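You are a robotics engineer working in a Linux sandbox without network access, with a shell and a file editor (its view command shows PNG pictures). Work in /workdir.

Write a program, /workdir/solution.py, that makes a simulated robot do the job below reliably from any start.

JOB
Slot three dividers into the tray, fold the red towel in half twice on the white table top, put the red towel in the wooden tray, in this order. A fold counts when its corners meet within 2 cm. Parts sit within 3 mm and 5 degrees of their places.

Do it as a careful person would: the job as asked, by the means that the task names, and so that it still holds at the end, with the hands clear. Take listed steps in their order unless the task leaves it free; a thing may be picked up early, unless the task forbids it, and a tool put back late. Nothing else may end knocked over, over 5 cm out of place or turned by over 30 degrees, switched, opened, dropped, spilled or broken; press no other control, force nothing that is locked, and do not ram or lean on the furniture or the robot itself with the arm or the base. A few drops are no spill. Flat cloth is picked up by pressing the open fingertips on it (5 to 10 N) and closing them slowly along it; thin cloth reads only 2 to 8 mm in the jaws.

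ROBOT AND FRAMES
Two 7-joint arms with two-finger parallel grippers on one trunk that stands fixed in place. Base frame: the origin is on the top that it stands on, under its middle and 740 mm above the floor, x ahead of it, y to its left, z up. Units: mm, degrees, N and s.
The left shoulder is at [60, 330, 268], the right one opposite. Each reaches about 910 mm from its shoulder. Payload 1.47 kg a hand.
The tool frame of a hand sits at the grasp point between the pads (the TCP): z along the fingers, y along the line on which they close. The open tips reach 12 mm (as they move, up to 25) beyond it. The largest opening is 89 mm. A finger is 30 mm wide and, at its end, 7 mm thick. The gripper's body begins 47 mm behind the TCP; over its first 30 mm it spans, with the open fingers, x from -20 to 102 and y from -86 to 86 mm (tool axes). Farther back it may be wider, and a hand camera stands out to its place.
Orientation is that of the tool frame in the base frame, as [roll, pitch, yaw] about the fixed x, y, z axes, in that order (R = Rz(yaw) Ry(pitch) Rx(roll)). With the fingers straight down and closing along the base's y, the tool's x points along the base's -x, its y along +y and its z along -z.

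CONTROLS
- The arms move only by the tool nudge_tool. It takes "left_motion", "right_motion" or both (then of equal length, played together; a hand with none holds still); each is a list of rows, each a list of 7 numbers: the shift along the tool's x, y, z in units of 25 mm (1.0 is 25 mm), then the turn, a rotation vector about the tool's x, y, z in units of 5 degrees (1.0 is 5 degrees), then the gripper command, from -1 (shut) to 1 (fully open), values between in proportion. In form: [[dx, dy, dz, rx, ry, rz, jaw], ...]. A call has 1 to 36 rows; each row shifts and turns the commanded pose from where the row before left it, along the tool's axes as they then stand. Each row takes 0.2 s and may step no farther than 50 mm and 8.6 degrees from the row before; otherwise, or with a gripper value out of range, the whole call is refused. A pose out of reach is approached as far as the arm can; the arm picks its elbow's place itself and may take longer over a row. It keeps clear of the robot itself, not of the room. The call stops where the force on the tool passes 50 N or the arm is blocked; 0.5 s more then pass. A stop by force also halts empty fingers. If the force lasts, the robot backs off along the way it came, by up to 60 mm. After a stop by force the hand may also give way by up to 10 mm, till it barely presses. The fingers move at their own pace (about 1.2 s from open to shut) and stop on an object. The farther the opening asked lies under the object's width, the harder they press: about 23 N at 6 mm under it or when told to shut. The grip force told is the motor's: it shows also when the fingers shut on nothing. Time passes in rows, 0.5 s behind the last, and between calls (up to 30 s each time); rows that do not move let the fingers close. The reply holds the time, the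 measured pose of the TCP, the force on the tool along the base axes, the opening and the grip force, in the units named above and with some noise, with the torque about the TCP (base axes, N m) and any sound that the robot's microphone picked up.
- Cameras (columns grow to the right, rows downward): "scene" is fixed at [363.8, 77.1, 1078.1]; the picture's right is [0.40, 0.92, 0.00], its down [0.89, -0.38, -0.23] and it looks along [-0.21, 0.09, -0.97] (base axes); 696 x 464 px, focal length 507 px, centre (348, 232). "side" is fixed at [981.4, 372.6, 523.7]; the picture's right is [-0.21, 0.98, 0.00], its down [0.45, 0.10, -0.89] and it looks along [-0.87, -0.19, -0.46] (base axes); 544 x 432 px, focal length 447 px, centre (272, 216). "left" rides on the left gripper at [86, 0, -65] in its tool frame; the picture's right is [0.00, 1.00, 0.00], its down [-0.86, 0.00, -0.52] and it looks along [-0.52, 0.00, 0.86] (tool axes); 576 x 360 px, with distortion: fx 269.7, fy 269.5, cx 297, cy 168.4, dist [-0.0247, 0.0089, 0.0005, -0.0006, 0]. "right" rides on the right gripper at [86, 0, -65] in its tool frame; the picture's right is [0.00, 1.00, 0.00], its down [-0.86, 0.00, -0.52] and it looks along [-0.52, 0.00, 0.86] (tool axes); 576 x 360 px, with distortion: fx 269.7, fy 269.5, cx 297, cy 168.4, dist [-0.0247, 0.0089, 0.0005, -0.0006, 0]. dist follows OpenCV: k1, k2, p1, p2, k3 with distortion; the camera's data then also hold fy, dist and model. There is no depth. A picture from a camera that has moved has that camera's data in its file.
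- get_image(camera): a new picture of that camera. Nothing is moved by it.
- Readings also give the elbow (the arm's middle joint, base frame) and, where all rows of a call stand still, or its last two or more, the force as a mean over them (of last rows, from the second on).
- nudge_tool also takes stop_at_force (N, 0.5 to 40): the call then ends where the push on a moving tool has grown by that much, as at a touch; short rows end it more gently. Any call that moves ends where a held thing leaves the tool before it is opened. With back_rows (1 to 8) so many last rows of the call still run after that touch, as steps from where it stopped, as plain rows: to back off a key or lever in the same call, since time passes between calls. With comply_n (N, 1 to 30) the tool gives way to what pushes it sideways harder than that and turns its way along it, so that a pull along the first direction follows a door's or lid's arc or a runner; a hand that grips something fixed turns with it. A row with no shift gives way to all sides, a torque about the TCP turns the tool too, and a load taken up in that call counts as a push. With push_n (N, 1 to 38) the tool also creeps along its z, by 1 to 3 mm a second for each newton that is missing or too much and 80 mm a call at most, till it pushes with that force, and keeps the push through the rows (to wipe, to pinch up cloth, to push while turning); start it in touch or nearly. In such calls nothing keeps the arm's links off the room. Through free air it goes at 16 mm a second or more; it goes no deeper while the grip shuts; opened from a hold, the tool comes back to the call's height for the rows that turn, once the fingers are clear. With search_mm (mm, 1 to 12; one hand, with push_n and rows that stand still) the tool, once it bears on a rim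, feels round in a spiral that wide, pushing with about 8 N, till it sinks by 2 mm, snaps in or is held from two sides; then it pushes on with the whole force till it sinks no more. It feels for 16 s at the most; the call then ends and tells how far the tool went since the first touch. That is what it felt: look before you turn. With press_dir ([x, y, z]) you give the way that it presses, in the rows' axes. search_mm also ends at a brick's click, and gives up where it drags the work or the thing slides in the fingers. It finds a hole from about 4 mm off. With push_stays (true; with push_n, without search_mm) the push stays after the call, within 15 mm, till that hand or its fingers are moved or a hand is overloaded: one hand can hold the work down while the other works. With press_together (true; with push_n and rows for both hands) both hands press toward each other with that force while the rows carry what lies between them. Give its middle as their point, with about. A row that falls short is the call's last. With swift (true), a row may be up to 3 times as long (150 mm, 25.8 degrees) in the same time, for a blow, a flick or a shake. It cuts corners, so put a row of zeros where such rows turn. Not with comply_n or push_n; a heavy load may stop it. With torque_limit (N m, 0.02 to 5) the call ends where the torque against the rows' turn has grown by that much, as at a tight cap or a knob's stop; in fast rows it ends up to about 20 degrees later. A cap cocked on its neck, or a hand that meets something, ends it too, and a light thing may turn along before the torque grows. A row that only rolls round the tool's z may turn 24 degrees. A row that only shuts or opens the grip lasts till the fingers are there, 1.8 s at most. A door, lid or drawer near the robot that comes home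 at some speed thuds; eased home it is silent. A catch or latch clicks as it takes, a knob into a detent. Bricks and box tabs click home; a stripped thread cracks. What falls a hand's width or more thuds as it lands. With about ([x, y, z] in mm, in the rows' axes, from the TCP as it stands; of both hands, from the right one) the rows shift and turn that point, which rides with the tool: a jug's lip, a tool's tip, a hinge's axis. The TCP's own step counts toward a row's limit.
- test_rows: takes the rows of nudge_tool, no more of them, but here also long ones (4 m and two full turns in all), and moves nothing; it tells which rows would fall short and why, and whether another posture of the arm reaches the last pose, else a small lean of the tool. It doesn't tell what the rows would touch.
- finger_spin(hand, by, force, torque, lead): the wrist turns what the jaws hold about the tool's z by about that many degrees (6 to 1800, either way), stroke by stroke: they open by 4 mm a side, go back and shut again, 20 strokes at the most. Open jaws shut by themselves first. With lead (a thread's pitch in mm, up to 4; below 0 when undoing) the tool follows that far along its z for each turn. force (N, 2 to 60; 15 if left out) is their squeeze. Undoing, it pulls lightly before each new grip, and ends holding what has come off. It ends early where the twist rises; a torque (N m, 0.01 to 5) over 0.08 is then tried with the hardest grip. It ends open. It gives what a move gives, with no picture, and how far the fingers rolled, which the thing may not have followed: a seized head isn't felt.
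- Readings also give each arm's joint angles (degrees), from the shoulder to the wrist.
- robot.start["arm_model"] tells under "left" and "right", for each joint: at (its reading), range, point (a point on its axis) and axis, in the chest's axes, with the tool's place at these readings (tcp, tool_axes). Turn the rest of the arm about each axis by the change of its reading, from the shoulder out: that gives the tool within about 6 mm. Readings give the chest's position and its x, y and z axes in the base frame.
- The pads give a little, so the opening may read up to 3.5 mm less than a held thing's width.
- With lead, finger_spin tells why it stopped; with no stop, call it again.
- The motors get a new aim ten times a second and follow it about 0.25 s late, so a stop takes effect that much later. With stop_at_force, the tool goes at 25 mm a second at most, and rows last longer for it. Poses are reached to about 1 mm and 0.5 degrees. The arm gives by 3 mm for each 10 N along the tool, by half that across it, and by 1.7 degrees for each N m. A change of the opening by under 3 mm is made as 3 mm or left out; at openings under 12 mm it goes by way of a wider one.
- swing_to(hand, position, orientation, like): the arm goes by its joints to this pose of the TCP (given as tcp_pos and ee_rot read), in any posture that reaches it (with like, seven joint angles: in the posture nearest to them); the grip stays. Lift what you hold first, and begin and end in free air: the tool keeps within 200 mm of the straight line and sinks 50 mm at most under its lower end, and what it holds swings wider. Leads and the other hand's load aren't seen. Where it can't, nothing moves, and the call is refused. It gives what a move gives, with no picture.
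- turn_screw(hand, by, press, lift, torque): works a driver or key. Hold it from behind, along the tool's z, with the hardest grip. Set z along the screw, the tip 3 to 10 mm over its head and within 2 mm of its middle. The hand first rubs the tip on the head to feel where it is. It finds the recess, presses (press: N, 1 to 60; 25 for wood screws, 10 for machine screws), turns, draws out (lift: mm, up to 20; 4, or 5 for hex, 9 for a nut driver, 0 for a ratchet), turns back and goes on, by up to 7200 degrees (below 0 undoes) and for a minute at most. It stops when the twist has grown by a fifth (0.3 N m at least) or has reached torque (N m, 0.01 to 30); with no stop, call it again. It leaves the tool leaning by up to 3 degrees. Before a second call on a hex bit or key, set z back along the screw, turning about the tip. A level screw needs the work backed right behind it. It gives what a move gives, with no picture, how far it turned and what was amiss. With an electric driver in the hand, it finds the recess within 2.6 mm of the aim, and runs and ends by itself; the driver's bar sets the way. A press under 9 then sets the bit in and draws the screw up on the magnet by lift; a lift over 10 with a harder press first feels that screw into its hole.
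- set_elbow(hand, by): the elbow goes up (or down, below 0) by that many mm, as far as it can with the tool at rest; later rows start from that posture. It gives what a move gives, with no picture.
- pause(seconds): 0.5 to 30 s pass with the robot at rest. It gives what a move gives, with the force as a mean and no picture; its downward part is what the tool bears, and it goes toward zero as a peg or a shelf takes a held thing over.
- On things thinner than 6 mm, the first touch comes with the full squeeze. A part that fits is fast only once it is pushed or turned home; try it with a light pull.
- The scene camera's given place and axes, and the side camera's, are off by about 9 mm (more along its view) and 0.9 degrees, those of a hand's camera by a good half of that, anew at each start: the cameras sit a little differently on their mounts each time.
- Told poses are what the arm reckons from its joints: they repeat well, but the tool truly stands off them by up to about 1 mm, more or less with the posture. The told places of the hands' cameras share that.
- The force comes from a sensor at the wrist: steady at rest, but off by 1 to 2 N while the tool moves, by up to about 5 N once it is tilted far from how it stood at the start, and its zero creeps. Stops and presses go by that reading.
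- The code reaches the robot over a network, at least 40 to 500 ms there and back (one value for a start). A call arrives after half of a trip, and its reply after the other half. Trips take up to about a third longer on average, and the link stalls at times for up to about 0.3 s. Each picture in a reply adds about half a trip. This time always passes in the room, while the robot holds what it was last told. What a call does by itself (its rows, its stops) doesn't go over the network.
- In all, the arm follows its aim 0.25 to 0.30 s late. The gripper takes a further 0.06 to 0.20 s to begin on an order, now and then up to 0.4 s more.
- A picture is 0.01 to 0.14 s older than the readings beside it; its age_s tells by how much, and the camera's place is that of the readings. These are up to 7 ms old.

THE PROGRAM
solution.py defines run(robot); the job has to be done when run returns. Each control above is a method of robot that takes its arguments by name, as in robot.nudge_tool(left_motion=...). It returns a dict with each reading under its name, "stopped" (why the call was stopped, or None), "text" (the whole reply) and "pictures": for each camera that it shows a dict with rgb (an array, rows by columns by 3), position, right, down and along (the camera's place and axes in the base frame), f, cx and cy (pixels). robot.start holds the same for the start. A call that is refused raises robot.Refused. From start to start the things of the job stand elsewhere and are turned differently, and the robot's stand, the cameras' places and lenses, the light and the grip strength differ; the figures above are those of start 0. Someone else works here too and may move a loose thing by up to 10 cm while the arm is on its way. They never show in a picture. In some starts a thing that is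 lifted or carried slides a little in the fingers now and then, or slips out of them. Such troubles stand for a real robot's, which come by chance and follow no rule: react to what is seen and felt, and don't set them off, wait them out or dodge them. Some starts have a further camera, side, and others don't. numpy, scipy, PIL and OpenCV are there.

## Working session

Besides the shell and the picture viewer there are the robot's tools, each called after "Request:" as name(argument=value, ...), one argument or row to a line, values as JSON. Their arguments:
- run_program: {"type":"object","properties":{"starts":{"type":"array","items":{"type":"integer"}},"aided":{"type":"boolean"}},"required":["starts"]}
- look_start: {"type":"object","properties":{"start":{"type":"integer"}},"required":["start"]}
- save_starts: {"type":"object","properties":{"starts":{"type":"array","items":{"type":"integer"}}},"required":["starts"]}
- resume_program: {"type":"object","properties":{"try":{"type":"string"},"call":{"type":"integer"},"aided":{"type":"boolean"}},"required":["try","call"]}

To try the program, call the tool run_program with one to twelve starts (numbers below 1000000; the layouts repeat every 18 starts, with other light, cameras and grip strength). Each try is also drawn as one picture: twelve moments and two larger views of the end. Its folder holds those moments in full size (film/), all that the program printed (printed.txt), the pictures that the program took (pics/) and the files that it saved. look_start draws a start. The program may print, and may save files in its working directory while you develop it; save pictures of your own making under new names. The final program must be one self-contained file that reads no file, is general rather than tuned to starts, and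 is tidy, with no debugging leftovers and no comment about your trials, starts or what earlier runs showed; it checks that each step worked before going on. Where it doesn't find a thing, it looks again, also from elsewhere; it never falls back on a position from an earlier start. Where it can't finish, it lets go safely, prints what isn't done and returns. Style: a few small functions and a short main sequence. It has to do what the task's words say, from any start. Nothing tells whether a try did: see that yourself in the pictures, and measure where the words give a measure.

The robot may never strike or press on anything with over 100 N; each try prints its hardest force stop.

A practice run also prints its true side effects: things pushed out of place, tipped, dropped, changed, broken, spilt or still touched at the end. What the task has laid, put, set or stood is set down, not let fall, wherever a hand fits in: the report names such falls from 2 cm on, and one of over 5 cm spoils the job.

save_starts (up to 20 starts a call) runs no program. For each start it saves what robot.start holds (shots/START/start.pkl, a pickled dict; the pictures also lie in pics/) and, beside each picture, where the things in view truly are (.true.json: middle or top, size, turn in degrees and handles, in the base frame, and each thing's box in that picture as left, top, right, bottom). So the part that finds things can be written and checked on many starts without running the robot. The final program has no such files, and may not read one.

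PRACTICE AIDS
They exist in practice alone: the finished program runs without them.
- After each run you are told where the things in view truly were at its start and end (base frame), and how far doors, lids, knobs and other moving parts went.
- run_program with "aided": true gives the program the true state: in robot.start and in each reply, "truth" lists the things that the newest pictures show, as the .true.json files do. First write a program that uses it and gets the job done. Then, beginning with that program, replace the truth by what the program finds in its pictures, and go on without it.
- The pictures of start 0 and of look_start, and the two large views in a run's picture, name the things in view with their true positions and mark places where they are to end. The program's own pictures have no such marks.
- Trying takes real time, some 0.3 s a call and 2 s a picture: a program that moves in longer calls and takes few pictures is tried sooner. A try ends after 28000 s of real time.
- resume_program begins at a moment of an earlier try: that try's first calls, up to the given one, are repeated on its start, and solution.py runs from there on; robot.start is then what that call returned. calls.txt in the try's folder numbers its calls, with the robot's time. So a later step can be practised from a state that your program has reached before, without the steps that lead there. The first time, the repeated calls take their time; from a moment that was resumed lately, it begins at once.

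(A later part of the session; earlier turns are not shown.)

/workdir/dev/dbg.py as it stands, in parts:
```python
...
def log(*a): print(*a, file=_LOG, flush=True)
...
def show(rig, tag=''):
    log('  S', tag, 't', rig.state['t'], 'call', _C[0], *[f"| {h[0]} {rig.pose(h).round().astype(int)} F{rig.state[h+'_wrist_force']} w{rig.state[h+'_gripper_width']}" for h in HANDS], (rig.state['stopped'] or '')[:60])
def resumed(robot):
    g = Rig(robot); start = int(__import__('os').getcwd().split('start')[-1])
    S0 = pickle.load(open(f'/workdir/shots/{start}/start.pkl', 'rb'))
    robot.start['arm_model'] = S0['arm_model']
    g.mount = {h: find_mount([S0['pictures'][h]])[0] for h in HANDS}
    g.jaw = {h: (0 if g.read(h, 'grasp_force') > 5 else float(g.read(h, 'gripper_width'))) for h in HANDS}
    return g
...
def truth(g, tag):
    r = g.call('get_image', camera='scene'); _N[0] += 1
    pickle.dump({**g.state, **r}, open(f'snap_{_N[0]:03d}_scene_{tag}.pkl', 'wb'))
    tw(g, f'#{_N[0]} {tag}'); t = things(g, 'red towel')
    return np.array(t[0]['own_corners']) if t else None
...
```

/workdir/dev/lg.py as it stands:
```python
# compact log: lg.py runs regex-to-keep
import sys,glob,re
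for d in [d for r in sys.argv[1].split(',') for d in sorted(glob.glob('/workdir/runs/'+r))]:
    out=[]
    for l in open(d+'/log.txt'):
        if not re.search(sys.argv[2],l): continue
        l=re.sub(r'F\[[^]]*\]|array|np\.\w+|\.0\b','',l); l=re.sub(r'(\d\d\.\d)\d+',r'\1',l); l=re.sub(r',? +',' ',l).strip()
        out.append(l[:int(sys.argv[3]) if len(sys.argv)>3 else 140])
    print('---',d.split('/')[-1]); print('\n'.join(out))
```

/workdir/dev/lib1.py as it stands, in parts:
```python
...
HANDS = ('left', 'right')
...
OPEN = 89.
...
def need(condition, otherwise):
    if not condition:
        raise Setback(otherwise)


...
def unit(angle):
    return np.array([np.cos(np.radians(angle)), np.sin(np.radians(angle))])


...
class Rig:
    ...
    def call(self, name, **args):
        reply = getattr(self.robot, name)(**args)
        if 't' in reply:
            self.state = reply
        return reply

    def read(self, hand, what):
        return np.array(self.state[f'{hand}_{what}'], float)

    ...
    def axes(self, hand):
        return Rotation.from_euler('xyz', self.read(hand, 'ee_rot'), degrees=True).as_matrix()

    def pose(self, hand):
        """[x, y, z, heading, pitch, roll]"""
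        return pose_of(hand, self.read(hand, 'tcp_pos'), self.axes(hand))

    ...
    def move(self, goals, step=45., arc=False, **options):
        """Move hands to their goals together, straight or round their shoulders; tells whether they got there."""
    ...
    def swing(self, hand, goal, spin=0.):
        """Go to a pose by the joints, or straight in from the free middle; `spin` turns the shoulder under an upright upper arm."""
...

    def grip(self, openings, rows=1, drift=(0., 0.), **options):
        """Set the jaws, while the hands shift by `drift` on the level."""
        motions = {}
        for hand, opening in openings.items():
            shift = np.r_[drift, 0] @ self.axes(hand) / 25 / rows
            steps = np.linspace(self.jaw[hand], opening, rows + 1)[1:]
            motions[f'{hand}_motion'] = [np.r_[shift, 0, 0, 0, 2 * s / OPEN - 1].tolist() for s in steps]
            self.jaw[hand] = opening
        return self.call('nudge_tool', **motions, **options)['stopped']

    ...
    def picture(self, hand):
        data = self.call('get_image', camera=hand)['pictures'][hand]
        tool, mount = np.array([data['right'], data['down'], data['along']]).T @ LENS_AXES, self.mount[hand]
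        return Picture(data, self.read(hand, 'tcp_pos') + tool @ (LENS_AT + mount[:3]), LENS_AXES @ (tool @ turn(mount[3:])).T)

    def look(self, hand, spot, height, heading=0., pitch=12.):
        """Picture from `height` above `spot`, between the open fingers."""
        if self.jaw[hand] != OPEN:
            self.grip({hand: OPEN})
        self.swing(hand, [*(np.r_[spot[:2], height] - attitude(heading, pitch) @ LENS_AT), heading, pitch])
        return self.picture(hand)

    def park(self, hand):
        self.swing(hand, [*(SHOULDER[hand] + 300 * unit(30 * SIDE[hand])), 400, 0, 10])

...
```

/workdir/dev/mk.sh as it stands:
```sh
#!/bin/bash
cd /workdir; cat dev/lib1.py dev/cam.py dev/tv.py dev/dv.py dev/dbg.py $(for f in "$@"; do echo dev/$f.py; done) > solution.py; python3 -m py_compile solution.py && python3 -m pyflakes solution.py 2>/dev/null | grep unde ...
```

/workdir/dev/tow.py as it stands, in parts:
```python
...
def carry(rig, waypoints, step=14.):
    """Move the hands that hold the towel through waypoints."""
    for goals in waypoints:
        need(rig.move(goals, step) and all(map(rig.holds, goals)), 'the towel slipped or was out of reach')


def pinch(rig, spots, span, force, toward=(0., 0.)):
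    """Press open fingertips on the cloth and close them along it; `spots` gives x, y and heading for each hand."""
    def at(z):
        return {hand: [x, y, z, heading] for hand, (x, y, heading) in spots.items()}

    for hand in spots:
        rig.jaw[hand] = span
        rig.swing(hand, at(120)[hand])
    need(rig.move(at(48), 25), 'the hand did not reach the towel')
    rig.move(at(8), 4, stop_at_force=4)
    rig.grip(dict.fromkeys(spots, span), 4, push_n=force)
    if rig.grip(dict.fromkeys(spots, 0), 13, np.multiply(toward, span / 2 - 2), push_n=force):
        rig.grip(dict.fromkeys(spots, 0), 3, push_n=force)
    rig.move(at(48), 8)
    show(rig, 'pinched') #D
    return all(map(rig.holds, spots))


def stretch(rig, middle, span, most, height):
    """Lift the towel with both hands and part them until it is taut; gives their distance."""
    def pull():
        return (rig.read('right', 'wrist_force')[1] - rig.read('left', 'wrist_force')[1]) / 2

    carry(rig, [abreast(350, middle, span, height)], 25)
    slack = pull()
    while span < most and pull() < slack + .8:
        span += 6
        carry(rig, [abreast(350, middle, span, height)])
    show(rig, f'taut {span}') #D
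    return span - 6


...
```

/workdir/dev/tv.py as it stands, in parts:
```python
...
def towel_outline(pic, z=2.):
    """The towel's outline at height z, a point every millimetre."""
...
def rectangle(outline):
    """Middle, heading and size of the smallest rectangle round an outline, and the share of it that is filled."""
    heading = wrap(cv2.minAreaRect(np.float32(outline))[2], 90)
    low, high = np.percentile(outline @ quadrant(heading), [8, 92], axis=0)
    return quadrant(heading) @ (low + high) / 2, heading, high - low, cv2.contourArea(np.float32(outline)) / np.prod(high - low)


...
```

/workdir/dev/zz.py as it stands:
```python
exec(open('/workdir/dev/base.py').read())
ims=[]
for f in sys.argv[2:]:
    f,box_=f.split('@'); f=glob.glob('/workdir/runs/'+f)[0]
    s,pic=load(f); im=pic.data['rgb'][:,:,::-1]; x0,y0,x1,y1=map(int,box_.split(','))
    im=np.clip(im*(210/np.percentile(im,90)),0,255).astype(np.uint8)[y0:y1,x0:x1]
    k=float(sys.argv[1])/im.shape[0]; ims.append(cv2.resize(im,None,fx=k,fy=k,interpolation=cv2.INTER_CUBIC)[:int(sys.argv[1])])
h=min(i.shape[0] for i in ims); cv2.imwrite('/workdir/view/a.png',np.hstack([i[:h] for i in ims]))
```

View /workdir/view/a.png

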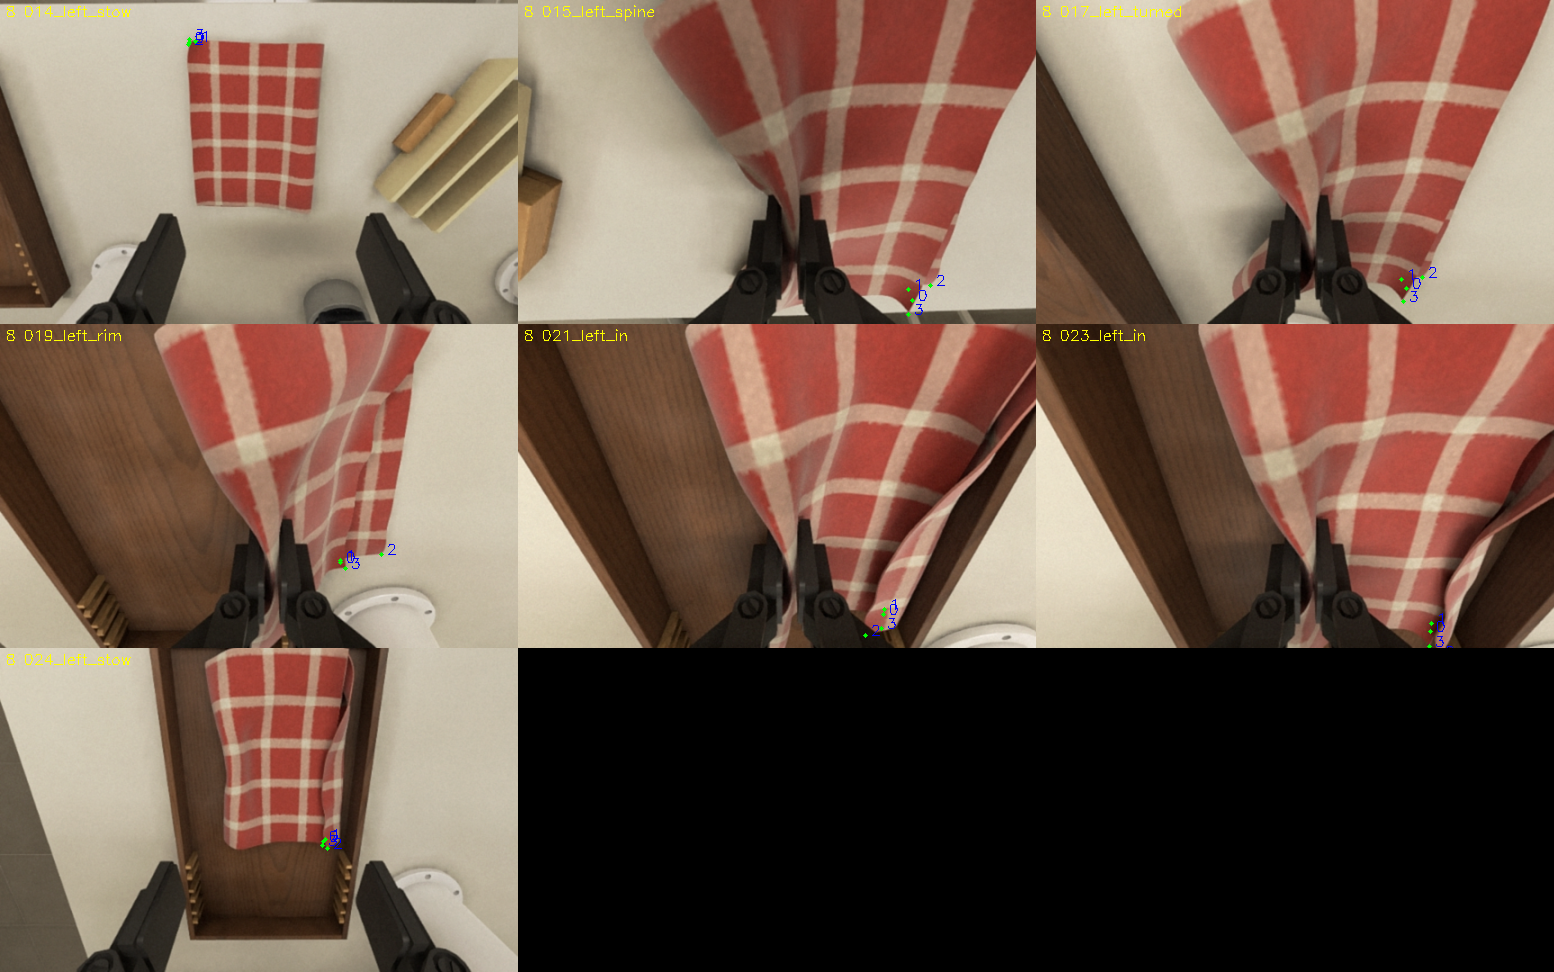

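```bash
cd /workdir && python3 dev/lg.py '040*,053*,033*' 'T #.* (frontend|secondfold|firstfold)' 150 | head -60
```

```text
--- 040_start8

--- 053_start11
T #39 frontend t 341.8 call 179 ([[463 -359 2] [510 -40 1] [234 -21 3] [179 -329 3]] 0.82 20)
T #40 firstfold t 347.1 call 182 ([[463 -359 2] [510 -40 1] [234 -21 3] [179 -329 3]] 0.82 20)
T #41 firstfold t 355.4 call 186 ([[463 -359 2] [510 -40 1] [234 -21 3] [179 -329 3]] 0.82 20)
T #43 secondfold t 416 call 210 ([[356 -346 1] [413 -27 3] [406 36 1] [448 -280 1]] 0.56 19)
T #70 frontend t 711.1 call 359 ([[474 14 1] [461 -301 1] [200 -299 4] [219 1 3]] 0.74 33)
T #71 firstfold t 717.2 call 362 ([[474 14 1] [461 -301 1] [200 -299 4] [219 1 3]] 0.74 33)
T #72 firstfold t 725.6 call 366 ([[474 14 1] [461 -301 1] [200 -299 4] [219 1 3]] 0.74 33)
--- 053_start12
T #18 frontend t 221.7 call 102 ([[464 9 6] [438 -308 2] [180 -292 3] [197 3 3]] 0.71 33)
T #19 firstfold t 228.2 call 105 ([[464 9 6] [438 -308 2] [180 -292 3] [197 3 3]] 0.71 33)
T #20 firstfold t 236.9 call 109 ([[464 9 6] [438 -308 2] [180 -292 3] [197 3 3]] 0.71 33)
T #22 secondfold t 297.4 call 135 ([[487 -103 5] [364 -354 2] [423 -255 5] [275 14 5]] 0.52 29)
--- 053_start17

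--- 053_start3
T #18 frontend t 201 call 110 ([[174 295 1] [207 47 39] [341 57 1] [465 280 -44]] 0.5 46)
T #19 firstfold t 205.9 call 113 ([[174 295 1] [207 47 39] [341 57 1] [465 280 -44]] 0.5 46)
T #20 firstfold t 213.6 call 117 ([[174 295 1] [207 47 39] [341 57 1] [465 280 -44]] 0.5 46)
--- 033_start10

--- 033_start12

--- 033_start2

--- 033_start5

--- 033_start8

--- 033_start9
```

```bash
cd /workdir && ls runs | tr '\n' ' '; for r in 034 035 036 037 038 039 040 041 042 043 044 045; do for d in runs/${r}_*; do [ -f $d/log.txt ] && grep -h '^  T' $d/log.txt | sed 's/,//g' | awk -v d=$d '{print d, $0}' | cut -c6-150 | grep -v 'lowest\|view\|hang\|tip'; done; done | head -70
```

```text
002_start0 003_start7 004_start12 004_start5 004_start7 005_start3 006_start0 006_start1 006_start10 006_start13 006_start16 006_start17 006_start2 006_start3 006_start4 006_start6 006_start8 006_start9 007_start0 007_start1 007_start13 007_start14 007_start16 007_start17 007_start2 007_start3 007_start7 007_start8 008_start14 009_start14 010_start1 010_start12 010_start13 010_start17 010_start4 010_start6 011_start4 012_start1 012_start12 012_start13 012_start16 012_start3 012_start4 012_start6 012_start9 013_start16 014_start16 015_start16 016_start16 017_start16 018_start16 019_start0 019_start1 019_start12 019_start16 019_start3 019_start4 019_start6 019_start9 020_start16 021_start16 022_start16 023_start16 024_start16 025_start0 025_start1 025_start12 025_start16 025_start3 025_start4 025_start6 025_start9 026_start0 026_start1 026_start4 026_start9 027_start0 027_start1 027_start3 027_start4 027_start6 027_start9 028_start0 029_start0 030_start0 031_start0 032_start0 033_start10 033_start12 033_start2 033_start5 033_start8 033_start9 034_start8 035_start8 036_start12 037_start0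 037_start1 037_start13 037_start2 037_start3 037_start5 037_start7 037_start8 038_start8 039_start10 040_start8 041_start8 042_start8 043_start8 044_start8 045_start8 046_start8 047_start8 048_start8 049_start8 050_start8 051_start8 052_start8 053_start11 053_start12 053_start17 053_start3 054_start0 054_start14 055_start13 055_start14 055_start3 055_start6 055_start7 055_start8 056_start14 057_start8 058_start14 058_start6 058_start7 058_start8 059_start8 060_start8 061_start8 062_start8 063_start8 064_start8 065_start8 066_start8 067_start8 068_start8 069_start8 070_start8 071_start8 034_start8   T #1 half t 240.8 call 4 ([[391 14 1] [351 332 1] [230 325 204] [243 7 195]] 0.41 226.0)
034_start8   T #2 half t 240.8 call 5 ([[391 14 1] [351 332 1] [230 325 204] [243 7 195]] 0.41 226.0)
034_start8   T #3 half t 240.8 call 6 ([[391 14 1] [351 332 1] [230 325 204] [243 7 195]] 0.41 226.0)
034_start8   T #4 landed t 246.6 call 8 ([[389 12 1] [351 332 1] [311 329 14] [348 15 10]] 0.38 40.0)
034_start8   T #5 landed t 246.6 call 9 ([[389 12 1] [351 332 1] [311 329 14] [348 15 10]] 0.38 40.0)
034_start8   T #6 landed t 250.3 call 12 ([[372 9 1] [360 333 1] [309 332 1] [342 20 3]] 0.37 22.0)
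034_start8   T #7 landed t 250.3 call 13 ([[372 9 1] [360 333 1] [309 332 1] [342 20 3]] 0.37 22.0)
034_start8   T #8 landed t 253.5 call 15 ([[334 1 1] [362 327 1] [310 333 4] [330 22 2]] 0.38 19.0)
034_start8   T #9 landed t 253.5 call 16 ([[334 1 1] [362 327 1] [310 333 4] [330 22 2]] 0.38 19.0)
034_start8   T #10 landed t 255.8 call 18 ([[333 2 1] [360 325 1] [318 328 9] [329 26 2]] 0.38 22.0)
034_start8   T #11 landed t 255.8 call 19 ([[333 2 1] [360 325 1] [318 328 9] [329 26 2]] 0.38 22.0)
034_start8   T #12 run t 265.2 call 24 ([[333 2 1] [360 325 1] [318 328 9] [329 26 2]] 0.38 22.0)
035_start8   T #1 half t 172.5 call 1 ([[246 13 5] [228 318 6] [429 337 1] [410 32 1]] 0.58 21.0)
035_start8   T #2 findcorner t 180.3 call 6 ([[246 13 5] [228 318 6] [429 337 1] [410 32 1]] 0.58 21.0)
035_start8   T #3 findcorner t 203.6 call 15 ([[250 18 5] [240 317 6] [421 341 38] [414 49 1]] 0.54 44.0)
035_start8   T #4 findcorner t 221.0 call 23 ([[269 21 6] [238 316 6] [421 341 38] [444 45 1]] 0.53 44.0)
035_start8   T #5 half t 251.9 call 41 ([[490 357 -124] [466 279 -32] [218 356 191] [373 305 11]] 0.27 196.0)
035_start8   T #6 half t 251.9 call 42 ([[491 357 -123] [466 279 -32] [218 356 191] [373 305 11]] 0.27 196.0)
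035_start8   T #7 half t 251.9 call 43 ([[491 357 -123] [466 279 -32] [218 356 191] [373 305 11]] 0.27 196.0)
036_start12   T #1 half t 207.8 call 1 ([[236 -17 13] [274 -306 3] [403 -339 1] [370 -20 1]] 0.64 18.0)
036_start12   T #2 findcorner t 215.7 call 5 ([[236 -17 13] [274 -306 3] [403 -339 1] [370 -20 1]] 0.64 18.0)
036_start12   T #3 findcorner t 239.7 call 13 ([[250 -10 6] [282 -297 3] [413 -321 1] [396 -16 18]] 0.62 50.0)
036_start12   T #4 half t 283.4 call 26 ([[413 -8 5] [327 -217 1] [194 -310 176] [226 -11 166]] 0.45 201.0)
036_start12   T #5 half t 283.4 call 27 ([[413 -8 5] [327 -217 1] [194 -310 176] [226 -11 166]] 0.45 201.0)
036_start12   T #6 half t 283.4 call 28 ([[413 -8 5] [327 -217 1] [194 -310 176] [226 -12 166]] 0.45 201.0)
036_start12   T #7 landed t 294.7 call 30 ([[460 -25 8] [285 -190 1] [285 -240 10] [410 34 1]] 0.41 27.0)
036_start12   T #8 landed t 294.7 call 31 ([[460 -25 8] [285 -190 1] [285 -240 10] [410 34 1]] 0.41 27.0)
036_start12   T #9 landed t 302.0 call 34 ([[471 -40 7] [282 -191 1] [281 -241 8] [421 34 1]] 0.42 33.0)
036_start12   T #10 landed t 302.0 call 35 ([[471 -40 7] [282 -191 1] [281 -241 8] [421 34 1]] 0.42 33.0)
036_start12   T #11 run t 310.8 call 39 ([[471 -40 7] [282 -191 1] [281 -241 8] [421 34 1]] 0.42 33.0)
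037_start0   T #1 park t 4.4 call 2 ([[336 174 1] [249 229 1] [83 60 1] [291 15 1]] 0.28 71.0)
037_start0   T #2 park t 9.2 call 5 ([[336 174 1] [249 229 1] [83 60 1] [291 15 1]] 0.28 71.0)
037_start0   T #3 foldonce t 15.8 call 10 ([[336 174 1] [249 229 1] [83 60 1] [291 15 1]] 0.28 71.0)
037_start0   T #4 side t 45.6 call 23 ([[392 36 406] [269 48 415] [351 1 491] [366 -17 509]] 0.11 705.0)
037_start0   T #5 side t 47.9 call 25 ([[392 36 406] [269 48 415] [351 1 491] [366 -17 509]] 0.11 705.0)
037_start0   T #6 side t 49.8 call 27 ([[393 37 406] [270 48 415] [352 1 491] [367 -17 509]] 0.11 705.0)
037_start0   T #7 side t 51.8 call 29 ([[392 36 406] [269 49 415] [351 1 491] [366 -17 509]] 0.11 705.0)
037_start0   T #8 side t 60.8 call 33 ([[362 32 401] [301 125 421] [298 30 476] [273 7 486]] 0.11 702.0)
037_start0   T #9 side t 62.8 call 35 ([[363 33 401] [301 125 421] [298 31 476] [274 8 486]] 0.11 702.0)
037_start0   T #10 side t 64.7 call 37 ([[363 33 401] [301 125 421] [298 31 476] [274 8 486]] 0.11 702.0)
037_start0   T #11 side t 96.5 call 50 ([[314 75 696] [277 187 399] [289 99 145] [235 57 270]] 0.09 696.0)
037_start0   T #12 side t 98.4 call 52 ([[314 75 696] [289 188 398] [292 94 145] [242 69 269]] 0.09 696.0)
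037_start0   T #13 side t 100.4 call 54 ([[314 75 696] [300 189 397] [300 96 145] [246 82 269]] 0.09 696.0)
037_start0   T #14 side t 102.3 call 56 ([[314 75 696] [301 189 397] [303 97 145] [246 90 269]] 0.09 696.0)
037_start0   T #15 side t 111.0 call 60 ([[304 78 693] [241 122 388] [314 75 153] [278 100 281]] 0.08 693.0)
037_start0   T #16 side t 113.0 call 62 ([[304 77 693] [242 122 387] [315 74 153] [278 100 281]] 0.08 693.0)
037_start0   T #17 side t 115.0 call 64 ([[304 77 693] [242 122 387] [317 74 153] [279 100 281]] 0.08 693.0)
037_start0   T #18 freecorner t 148.3 call 82 ([[259 -137 122] [175 79 16] [261 421 131] [390 204 1]] 0.28 145.0)
037_start0   T #19 freecorner t 148.3 call 83 ([[259 -137 123] [175 81 16] [261 421 131] [390 204 1]] 0.27 145.0)
037_start0   T #20 pinchcorner t 158.8 call 89 ([[160 -61 1] [149 116 1] [261 422 131] [388 210 1]] 0.3 145.0)
037_start0   T #21 half t 196.3 call 108 ([[471 192 -92] [367 196 46] [472 295 419] [458 253 115]] 0.08 428.0)
037_start0   T #22 side t 215.3 call 116 ([[347 115 157] [289 188 288] [308 73 699] [384 102 387]] 0.09 699.0)
037_start0   T #23 side t 217.4 call 118 ([[346 109 156] [301 187 288] [307 73 699] [386 100 387]] 0.09 699.0)
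037_start0   T #24 side t 219.5 call 120 ([[346 111 156] [291 188 288] [308 73 699] [386 101 387]] 0.09 699.0)
037_start0   T #25 side t 221.4 call 122 ([[346 111 156] [293 188 288] [308 73 699] [386 101 388]] 0.08 699.0)
037_start0   T #26 side t 230.4 call 126 ([[368 114 161] [352 188 294] [307 71 698] [411 70 391]] 0.09 698.0)
037_start0   T #27 side t 232.5 call 128 ([[366 113 161] [352 187 293] [307 71 698] [411 72 391]] 0.09 698.0)
037_start0   T #28 side t 234.4 call 130 ([[368 114 161] [353 187 294] [307 71 698] [411 71 391]] 0.09 698.0)
037_start0   T #29 side t 245.2 call 134 ([[331 93 159] [275 164 290] [306 72 697] [308 111 386]] 0.08 697.0)
037_start0   T #30 side t 247.3 call 136 ([[331 94 159] [274 166 290] [306 72 697] [309 111 386]] 0.08 697.0)
037_start0   T #31 side t 249.3 call 138 ([[331 94 159] [273 166 290] [306 72 697] [309 111 386]] 0.08 697.0)
037_start0   T #32 freecorner t 280.5 call 156 ([[260 -133 121] [394 90 3] [261 411 134] [291 118 80]] 0.3 139.0)
037_start0   T #33 freecorner t 280.5 call 157 ([[260 -134 121] [394 90 3] [261 411 134] [290 117 80]] 0.31 139.0)
037_start0   T #34 pinchcorner t 290.8 call 163 ([[260 -134 121] [391 87 3] [245 363 2] [305 76 15]] 0.36 137.0)
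037_start0   T #35 half t 337.9 call 185 ([[220 20 207] [300 135 4] [474 106 -106] [458 65 20]] 0.25 221.0)
037_start0   T #36 side t 357.0 call 192 ([[310 71 690] [356 94 375] [307 102 149] [343 99 275]] 0.07 690.0)
037_start0   T #37 side t 359.0 call 194 ([[310 71 690] [356 90 374] [306 101 149] [344 98 275]] 0.07 690.0)
037_start0   T #38 side t 360.9 call 196 ([[310 71 690] [357 91 375] [306 101 149] [344 97 275]] 0.07 690.0)
037_start0   T #39 side t 363.6 call 198 ([[310 71 690] [357 92 374] [306 101 149] [342 99 275]] 0.07 690.0)
037_start0   T #40 freecorner t 396.0 call 216 ([[261 -133 123] [419 76 1] [259 423 124] [404 209 1]] 0.33 135.0)
```

```bash
cd /workdir && python3 - <<'E'
import re
p='dev/lib1.py'; s=open(p).read()
s=s.replace('''    def grip(self, openings, rows=1, drift=(0., 0.), **options):
        """Set the jaws, while the hands shift by `drift` on the level."""''','''    def grip(self, openings, rows=1, drift=(0., 0.), roll=0., **options):
        """Set the jaws, while the hands shift by `drift` on the level and roll."""''')
s=s.replace("np.r_[shift, 0, 0, 0, 2 * s / OPEN - 1]","np.r_[shift, roll / 5 / rows, 0, 0, 2 * s / OPEN - 1]")
open(p,'w').write(s)
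p='dev/tow.py'; s=open(p).read()
old=s[s.index('def pinch('):s.index('def stretch(')]
new='''def pinch(rig, spots, span, force, toward=(0., 0.), roll=0.):
    """Press open fingertips on the cloth and close them along it; `spots` gives x, y, heading and maybe pitch for each hand."""
    def at(z):
        return {hand: np.r_[spot[:2], z, np.r_[spot[2:], 0][:2], roll] for hand, spot in spots.items()}

    for hand in spots:
        rig.jaw[hand] = span
        rig.swing(hand, at(120)[hand])
    need(rig.move(at(48), 25), 'the hand did not reach the towel')
    rig.move(at(8), 4, stop_at_force=4)
    rig.grip(dict.fromkeys(spots, span), 4, push_n=force)
    if rig.grip(dict.fromkeys(spots, 0), 13, np.multiply(toward, span / 2 - 2), 1.6 * roll, push_n=force):
        rig.grip(dict.fromkeys(spots, 0), 3, push_n=force)
    show(rig, 'closed') #D
    rig.move({hand: np.r_[rig.pose(hand)[:2], pose[2:5]] for hand, pose in at(48).items()}, 8)
    show(rig, 'pinched') #D
    return all(map(rig.holds, spots))


'''
s=s.replace(old,new); open(p,'w').write(s)
E
cat > dev/xr.py <<'E'
def outer_corner(outline, ways):
    way = outline @ ways
    tip = way[way.sum(1).argmax()]
    return ways @ np.percentile(way[np.linalg.norm(way - tip, axis=1) < 35], 85, axis=0)

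def second_fold(rig, side):
    near, far = HANDS[::side]
    out, inset, pitch = {near: -1, far: 1}, {near: 14, far: 40}, {near: 0, far: -10}
    outline = towel_outline(rig.look(near, [380, 80 * side], 300), 3)
    ends = {hand: outer_corner(outline, np.diag([out[hand], -side])) for hand in out}
    log('ends', ends)
    need(pinch(rig, {hand: [*(ends[hand] + [-inset[hand] * out[hand] + 4 * (hand == far), 22 * side]), 90 - 90 * out[hand], pitch[hand]] for hand in out}, 46, 7, (0, side)), 'missed')
    truth(rig, 'pinched')
    span = rig.pose(far)[0] - rig.pose(near)[0]
    reach = ends[far][0] - rig.pose(far)[0]
    aim = {near: np.array([208., 185 * side]), far: np.array([208. + span, 185 * side])}

    def at(short, z, roll=0):
        return {hand: [*(aim[hand] - [0, short * side]), z, 90 - 90 * out[hand], pitch[hand], -roll * side * out[hand] * (1 if hand == far else .5)] for hand in out}

    carry(rig, [at(185, 100), at(205, 170), at(160, 143)])
    for short, z in ((160, 143), (90, 85)):
        carry(rig, [at(short, z)], 10)
        seen = {hand: outer_corner(towel_outline(rig.picture(hand)), np.diag([out[hand], side])) for hand in out}
        log('seen', seen)
        aim = {far: seen[far] - [reach, 0], near: np.array([seen[far][0] - reach - span, seen[near][1]])}
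    carry(rig, [at(62, 60, 15), at(37, 38, 25)], 8)
    rig.picture(far, 'laid'); show(rig)
    rig.jaw = dict.fromkeys(HANDS, 60)
    rig.move(at(45, 36), 4)
    rig.picture(far, 'off')
    rig.move(at(-15, 35), 7)
    rig.picture(far, 'swept')
    rig.move(at(-30, 80), 12)
    rig.picture(far, 'lifted'); rig.picture(near, 'lifted')
    rig.grip(dict.fromkeys(HANDS, 0))
    rig.move(at(22, 48), 15)
    rig.move(at(22, 24), 3, stop_at_force=3); show(rig, 'press')
    rig.move(at(22, 70), 12)
    rig.picture(far, 'ironed')
    rig.move(at(90, 220))
    rig.park(far)

def stow(rig, side, place):
    hand = HANDS[::side][0]
    centre, heading, size, _ = rectangle(towel_outline(rig.look(hand, [370, 110 * side], 300), 5))
    log('packet', centre, heading, size)
    spot = centre - (size[1] / 2 - 28) * unit(heading + 90 * side)
    need(pinch(rig, {hand: [*spot, heading + 180]}, 72, 6, unit(heading + 90 * side), -4.5 * side), 'the folded towel was not caught')
    rig.picture(hand, 'spine')
    def at(xy, z, h): return {hand: [*xy, z, h]}
    mid = np.array([290., 150 * side])
    for a in (0, 30, 60, 90, 120, 150, 180):
        h = 180 * side + a * side
        carry(rig, [at(mid + [0, a / 3 * side] + (55 + a / 4) * unit(h + 90 * side), 55, h)], 14)
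    rig.picture(hand, 'turned')
    carry(rig, [at([place[0], 390 * side], 100, 0), at([place[0], 470 * side], 100, 0)], 12)
    rig.picture(hand, 'rim')
    carry(rig, [at([place[0], 510 * side], 80, 0), at([place[0], 545 * side], 60, 0), at([place[0], 590 * side], 42, 0)], 10)
    rig.picture(hand, 'in')
    rig.grip({hand: 36}, 3)
    rig.move(at([place[0], 590 * side], 110, 0), 12)
    rig.look(hand, place + [40, 0], 280)

@guarded
def run(robot):
    rig = resumed(robot); rig.truth = robot.start.get('truth', [])
    second_fold(rig, 1)
    stow(rig, 1, np.array([275., 550]))
E
dev/mk.sh tow xr
```

```text
(no output)
```

Request:
resume_program(
  try="040_start8",
  call=169,
  aided=true,
)

```text
start 8: the program ran to its end; ended at 422 s after 69 calls; force stops 0; side effects: none; picture: runs/072_start8/film.png
truly, at the start (base frame, mm): tray divider middle [262.0, -159.0, 30.0], turned 145.0 degrees; tray divider middle [284.0, -126.0, 30.0], turned 145.0 degrees; tray divider middle [307.0, -93.0, 30.0], turned 145.0 degrees; red towel middle [210.0, 162.0, 20.0], its own corners [[270.0, 258.0, 1.0], [165.0, 260.0, 3.0], [83.0, 53.0, 1.0], [297.0, 104.0, 1.0]], 28% lying open; white table top top [100.0, 200.0, 0.0], turned 90.0 degrees; wooden tray top [274.0, 550.0, 6.0], turned 90.0 degrees; wooden tray middle [222.0, 550.0, 20.0], turned 90.0 degrees; slotted block middle [284.0, -126.0, 11.0], turned 145.0 degrees
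truly, at the end (base frame, mm): tray divider middle [262.0, -159.0, 30.0], turned 145.0 degrees; tray divider middle [284.0, -126.0, 30.0], turned 145.0 degrees; tray divider middle [307.0, -93.0, 30.0], turned 145.0 degrees; red towel middle [275.0, 563.0, 18.0], its own corners [[167.0, 505.0, 16.0], [172.0, 492.0, 9.0], [168.0, 473.0, 7.0], [213.0, 602.0, 36.0]], 24% lying open; white table top top [100.0, 200.0, 0.0], turned 90.0 degrees; wooden tray top [275.0, 550.0, 6.0], turned 90.0 degrees; wooden tray middle [222.0, 550.0, 20.0], turned 90.0 degrees
```

```bash
cd /workdir; python3 dev/lg.py '072*' '.' 150
```

```text
--- 072_start8
T #1 secondfold t 317.4 call 3 ([[415 -11 2] [416 312 1] [414 321 1] [415 -6 1]] 0.51 9 'spread' 332)
ends {'left': ([203. -7.]) 'right': ([414. -10.])}
S closed t 334.7 call 10 | l [219 33 28 180 0 0] w12.9 | r [380 33 30 0 -10 0] w10.9
S pinched t 336.5 call 11 | l [ 217 36 44 -180 0 0] w5.9 | r [378 32 44 0 -10 0] w10.1
T #2 pinched t 336.5 call 12 ([[411 22 19] [413 309 1] [411 318 1] [411 28 11]] 0.46 38 'spread' 296)
T #3 secondfold t 342.5 call 17 ([[402 18 122] [403 169 1] [403 178 1] [347 -14 11]] 0.33 137 'spread' 200)
T #4 secondfold t 342.5 call 18 ([[402 18 122] [403 169 1] [403 178 1] [347 -14 11]] 0.33 137 'spread' 200)
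seen {'left': ([185.3 199. ]) 'right': ([399.6 178.9])}
T #5 secondfold t 346 call 20 ([[397 85 56] [403 169 1] [403 178 1] [333 2 13]] 0.29 79 'spread' 189)
T #6 secondfold t 346 call 21 ([[397 85 56] [403 169 1] [403 178 1] [333 2 13]] 0.29 79 'spread' 189)
seen {'left': ([184.5 200. ]) 'right': ([400.3 179. ])}
T #7 laid t 351.2 call 24 ([[391 126 12] [404 169 1] [403 178 1] [339 49 21]] 0.26 38 'spread' 145)
S t 351.2 call 24 | l [ 205 163 39 -180 0 13] w5.9 | r [364 142 38 0 -10 -25] w2.8
T #8 off t 352.8 call 26 ([[398 162 14] [404 170 1] [403 178 1] [339 48 20]] 0.26 37 'spread' 146)
T #9 swept t 355.6 call 28 ([[400 164 7] [404 171 1] [403 178 1] [339 48 20]] 0.26 37 'spread' 146)
T #10 lifted t 357.4 call 30 ([[400 163 10] [404 171 1] [403 178 1] [339 48 19]] 0.26 37 'spread' 146)
T #11 lifted t 357.4 call 31 ([[400 163 10] [404 171 1] [403 178 1] [339 48 19]] 0.26 37 'spread' 146)
S press t 363.5 call 34 | l [ 203 178 30 -180 0 0] w0 | r [365 157 31 0 -10 0] w0 stopped in row 8 (right hand): the force on the tool changed
T #12 ironed t 365 call 36 ([[399 165 9] [403 172 1] [402 179 1] [332 54 17]] 0.26 35 'spread' 144)
T #13 stow t 377.5 call 42 ([[399 165 9] [403 172 1] [402 179 1] [332 54 17]] 0.26 35 'spread' 144)
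packet [287.2 116.6] -9.599174499511719 [203.7 157.8]
S closed t 390.8 call 47 | l [286 96 30 170 0 -11] w8.4 | r [ 320 -479 400 0 10 0] w0
S pinched t 392 call 48 | l [284 99 44 170 0 0] w4.8 | r [ 320 -479 400 0 10 0] w0
T #14 spine t 392 call 49 ([[400 169 10] [402 177 1] [401 184 1] [330 92 55]] 0.2 68 'spread' 128)
T #15 turned t 403.1 call 57 ([[181 233 11] [181 226 2] [181 219 1] [242 311 65]] 0.19 77 'spread' 127)
T #16 rim t 407.6 call 60 ([[170 403 9] [172 393 3] [172 377 1] [227 466 111]] 0.17 122 'spread' 151)
T #17 in t 413 call 64 ([[167 500 16] [172 487 9] [168 468 7] [228 587 56]] 0.22 68 'spread' 141)
T #18 stow t 421.8 call 69 ([[167 505 16] [172 492 9] [168 473 7] [213 602 36]] 0.24 57 'spread' 139)
```

```bash
cd /workdir && python3 dev/zz.py 420 '070*/snap_004*@200,120,400,340' '071*/snap_004*@200,120,400,340' '072*/snap_004*@200,120,400,340' '072*/snap_003*@200,120,400,340'
```

```text
(no output)
```

View /workdir/view/a.png

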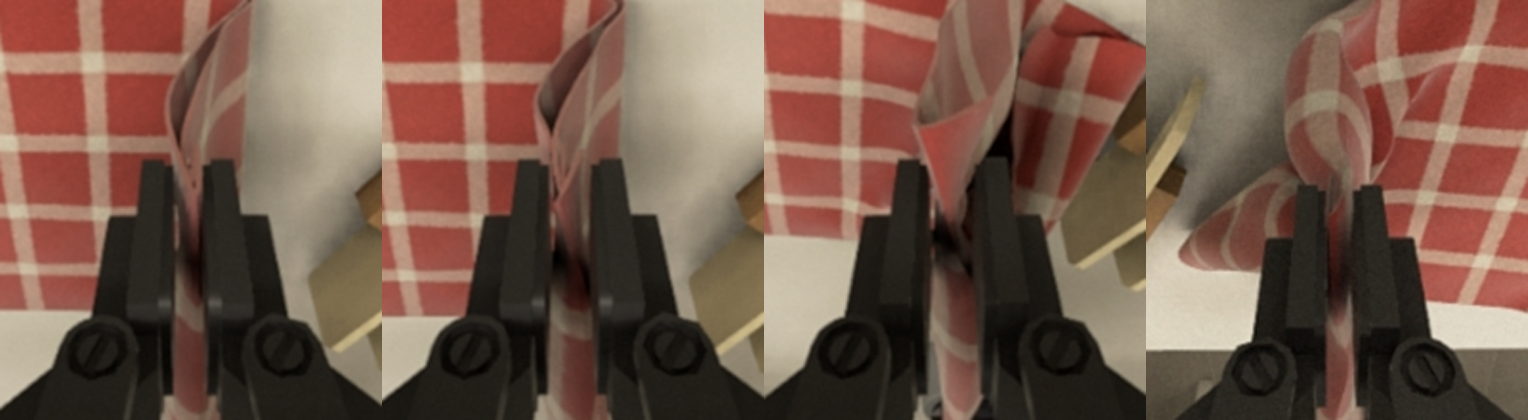

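```bash
cd /workdir && grep -H 'S pinched' runs/0{4,5,6}*_start8/log.txt | grep -v '05[578]_' | sed -E 's/F\[[^]]*\]//g; s/runs\///; s/_start8\/log.txt: *S pinched//; s/ +/ /g; s/t [0-9.]+ call [0-9]+//' | cut -c1-110
```

```text
040  | l [282 293 42 90 0] w2.8 | r [278 26 155 -90 15] w88.8 
040  | l [282 293 42 90 0] w2.8 | r [285 11 41 270 0] w2.8 
041  | l [ 220 155 42 -180 0 0] w5.6 | r [397 153 40 0 0 0] w3.9 
042  | l [220 157 41 180 0 0] w4.5 | r [398 154 39 0 0 0] w4.8 
043  | l [ 218 156 32 -180 0 0] w9.5 | r [397 153 29 0 0 0] w12.3 stopped in row 7 (left hand): the held thing
044  | l [ 218 156 41 -180 0 0] w5.3 | r [396 153 39 0 0 0] w4.8 
045  | l [215 154 43 -90 0 0] w11.2 | r [399 154 38 90 -1 1] w7.6 
046  | l [ 213 157 43 -180 1 0] w3.6 | r [410 153 42 0 0 0] w4.8 
048  | l [322 8 42 0 0 0] w3.6 | r [ 320 -480 400 0 10 0] w39.5 
049  | l [321 13 42 0 0 0] w6.4 | r [ 320 -480 400 0 10 0] w39.5 
050  | l [323 155 42 0 0 0] w3.9 | r [ 320 -480 400 0 10 0] w59.6 
051  | l [353 156 41 0 -1 0] w3.1 | r [ 320 -480 400 0 10 0] w59.6 
059  | l [ 215 154 46 -180 0 0] w3.6 | r [408 152 43 0 0 0] w3.9 
059  | l [342 95 46 29 0 0] w5.9 | r [ 320 -480 400 0 10 0] w40.0 
063  | l [ 216 163 120 -180 0 0] w88.8 | r [371 162 42 90 0 0] w5.3 
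063  | l [ 215 163 44 -180 0 0] w1.7 | r [373 163 36 90 0 0] w5.3 
066  | l [ 215 16 43 -180 0 0] w3.1 | r [397 13 44 0 0 0] w3.9 
067  | l [ 212 14 43 -135 0 -1] w5.9 | r [400 8 46 -46 0 0] w5.6 
068  | l [408 111 44 45 0 0] w11.2 | r [ 320 -480 400 0 10 0] w39.5 
069  | l [ 215 16 45 -180 0 0] w3.9 | r [398 13 45 0 0 0] w9.2 
```

```bash
cd /workdir && cat > dev/xp.py <<'E'
def trial(rig, spots, inward, span, pinned, roll, force=7):
    # inward: +1 if the cloth lies toward +y of the hand
    def at(z, dy=0): return {h: [spots[h][0], spots[h][1] + dy * inward[h], z, 0, 0, roll * inward[h]] for h in spots}
    def close(a, b, sign):
        m = {}
        for h in spots:
            shift = np.r_[0, sign * pinned * inward[h] * (span / 2 - 2), 0] @ rig.axes(h) / 25 / 13
            m[h + '_motion'] = [np.r_[shift, sign * 1.2 * roll * inward[h] / 5 / 13, 0, 0, 2 * s / OPEN - 1].tolist() for s in np.linspace(a, b, 14)[1:]]
            rig.jaw[h] = b
        return rig.call('nudge_tool', **m, push_n=force)['stopped']
    for h in spots:
        rig.jaw[h] = span
        rig.swing(h, at(90)[h])
    rig.move(at(42), 25)
    rig.move(at(8), 4, stop_at_force=4)
    rig.grip(dict.fromkeys(spots, span), 3, push_n=force)
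    if close(span, 0, 1): rig.grip(dict.fromkeys(spots, 0), 3, push_n=force)
    show(rig, 'closed')
    down = {h: rig.pose(h) for h in spots}
    rig.move({h: np.r_[down[h][:2], 45, 0] for h in spots}, 8); show(rig, 'up')
    rig.move({h: np.r_[down[h][0], down[h][1] + 15 * inward[h], 80, 0] for h in spots}, 12); show(rig, 'high')
    for h in spots: rig.picture(h, 'high')
    rig.move({h: np.r_[down[h][:2], 40, down[h][3:]] for h in spots}, 12)
    rig.move({h: down[h] + [0, 0, 1, 0, 0, 0] for h in spots}, 6)
    force = 3
    close(0, span, -1)
    rig.move(at(70), 15)

@guarded
def run(robot):
    rig = resumed(robot); rig.truth = robot.start.get('truth', [])
    for span, out, pinned, roll in ((56, 3, 1, 3), (56, 3, 0, 0), (66, 3, 1, 2.5), (66, -8, 0, 0)):
        C = truth(rig, 'flat'); log('TRIAL', span, out, pinned, roll)
        spots = {'right': [C[[0, 3], 0].max() - 22, C[[0, 3], 1].min() - out + span / 2], 'left': [C[[1, 2], 0].max() - 22, C[[1, 2], 1].max() + out - span / 2]}
        trial(rig, spots, {'right': 1, 'left': -1}, span, pinned, roll)
    truth(rig, 'flat')
E
dev/mk.sh tow xp
```

```text
(no output)
```

Request:
resume_program(
  try="040_start8",
  call=169,
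  aided=true,
)

```text
start 8: the program ran to its end; ended at 418 s after 63 calls; force stops 0; side effects: none; picture: runs/073_start8/film.png
truly, at the start (base frame, mm): tray divider middle [262.0, -159.0, 30.0], turned 145.0 degrees; tray divider middle [284.0, -126.0, 30.0], turned 145.0 degrees; tray divider middle [307.0, -93.0, 30.0], turned 145.0 degrees; red towel middle [210.0, 162.0, 20.0], its own corners [[270.0, 258.0, 1.0], [165.0, 260.0, 3.0], [83.0, 53.0, 1.0], [297.0, 104.0, 1.0]], 28% lying open; white table top top [100.0, 200.0, 0.0], turned 90.0 degrees; wooden tray top [274.0, 550.0, 6.0], turned 90.0 degrees; wooden tray middle [222.0, 550.0, 20.0], turned 90.0 degrees; slotted block middle [284.0, -126.0, 11.0], turned 145.0 degrees
truly, at the end (base frame, mm): tray divider middle [262.0, -159.0, 30.0], turned 145.0 degrees; tray divider middle [284.0, -126.0, 30.0], turned 145.0 degrees; tray divider middle [307.0, -93.0, 30.0], turned 145.0 degrees; red towel middle [337.0, 124.0, 5.0], its own corners [[437.0, -2.0, 1.0], [429.0, 247.0, 1.0], [452.0, 232.0, 11.0], [415.0, 27.0, 4.0]], 44% lying open; white table top top [100.0, 200.0, 0.0], turned 90.0 degrees; wooden tray top [274.0, 550.0, 6.0], turned 90.0 degrees; slotted block middle [284.0, -126.0, 11.0], turned 145.0 degrees; wooden tray middle [222.0, 550.0, 20.0], turned 90.0 degrees
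```

```bash
cd /workdir; python3 dev/lg.py '073*' 'TRIAL|S |flat|left_|T #.*high|STOP' 130 | awk '!/high t.*\[\[/ || !seen[$5]++'; python3 dev/zz.py 260 $(for n in 002 003 005 006 008 009 011 012; do echo "073*/snap_$n*@220,130,380,320"; done)
```

```text
--- 073_start8
T #1 flat t 315 call 1 ([[415 -11 2] [416 312 1] [414 321 1] [415 -6 1]] 0.51 9 'spread' 332)
TRIAL 56 3 1 3
S closed t 329.8 call 8 | l [395 271 26 0 0 -7] w3.9 | r [394 41 27 0 0 7] w12.9
S up t 331 call 9 | l [394 270 43 0 0 0] w3.9 | r [393 41 42 0 0 0] w12.3
S high t 332.5 call 10 | l [394 256 80 0 0 0] w3.9 | r [394 56 80 0 0 0] w12.3
T #2 high t 332.5 call 11 ([[415 52 57] [414 257 59] [409 258 54] [417 7 1]] 0.45 73 'spread' 256)
T #4 flat t 340.4 call 17 ([[425 -18 1] [412 286 1] [427 273 1] [414 -48 1]] 0.52 19 'spread' 334)
TRIAL 56 3 0 0
S closed t 353.3 call 23 | l [407 254 30 -1 1 -1] w7.6 | r [404 -14 28 1 1 1] w3.6
S up t 354.5 call 24 | l [405 256 41 0 0 0] w4.8 | r [402 -15 40 0 0 0] w3.6
S high t 356 call 25 | l [408 243 79 0 0 1] w3.6 | r [406 -5 78 0 -1 -1] w3.1
T #5 high t 356 call 26 ([[430 -5 57] [414 248 39] [428 244 48] [417 -7 51]] 0.44 72 'spread' 255)
T #7 flat t 363.6 call 32 ([[433 -11 8] [423 285 1] [436 266 1] [421 -26 1]] 0.5 21 'spread' 311)
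TRIAL 66 3 1 2.5
S closed t 373.9 call 38 | l [416 224 26 0 0 -5] w3.9 | r [413 35 27 0 0 6] w5.9
S up t 375.4 call 39 | l [415 224 42 0 0 0] w3.9 | r [412 35 42 0 0 0] w5.6
S high t 377 call 40 | l [417 208 80 0 0 0] w3.9 | r [412 51 80 0 0 0] w5.6
T #8 high t 377 call 41 ([[419 49 95] [424 209 58] [434 209 56] [420 49 55]] 0.36 95 'spread' 165)
T #10 flat t 384.7 call 47 ([[433 2 25] [427 246 4] [438 239 6] [420 3 1]] 0.46 32 'spread' 244)
TRIAL 66 -8 0 0
S closed t 404.2 call 54 | l [418 205 29 0 0 0] w4.8 | r [412 45 28 0 0 0] w5.3
S up t 406.1 call 55 | l [416 204 41 0 0 0] w1.7 | r [410 43 40 0 0 0] w5.3
S high t 407.6 call 56 | l [418 190 80 0 0 0] w1.7 | r [412 60 80 0 0 0] w5.3
T #11 high t 407.6 call 57 ([[437 48 46] [417 221 36] [444 216 8] [424 58 34]] 0.38 83 'spread' 174)
T #13 flat t 417.4 call 63 ([[437 -2 1] [429 247 1] [452 232 11] [415 27 4]] 0.44 29 'spread' 249)
```

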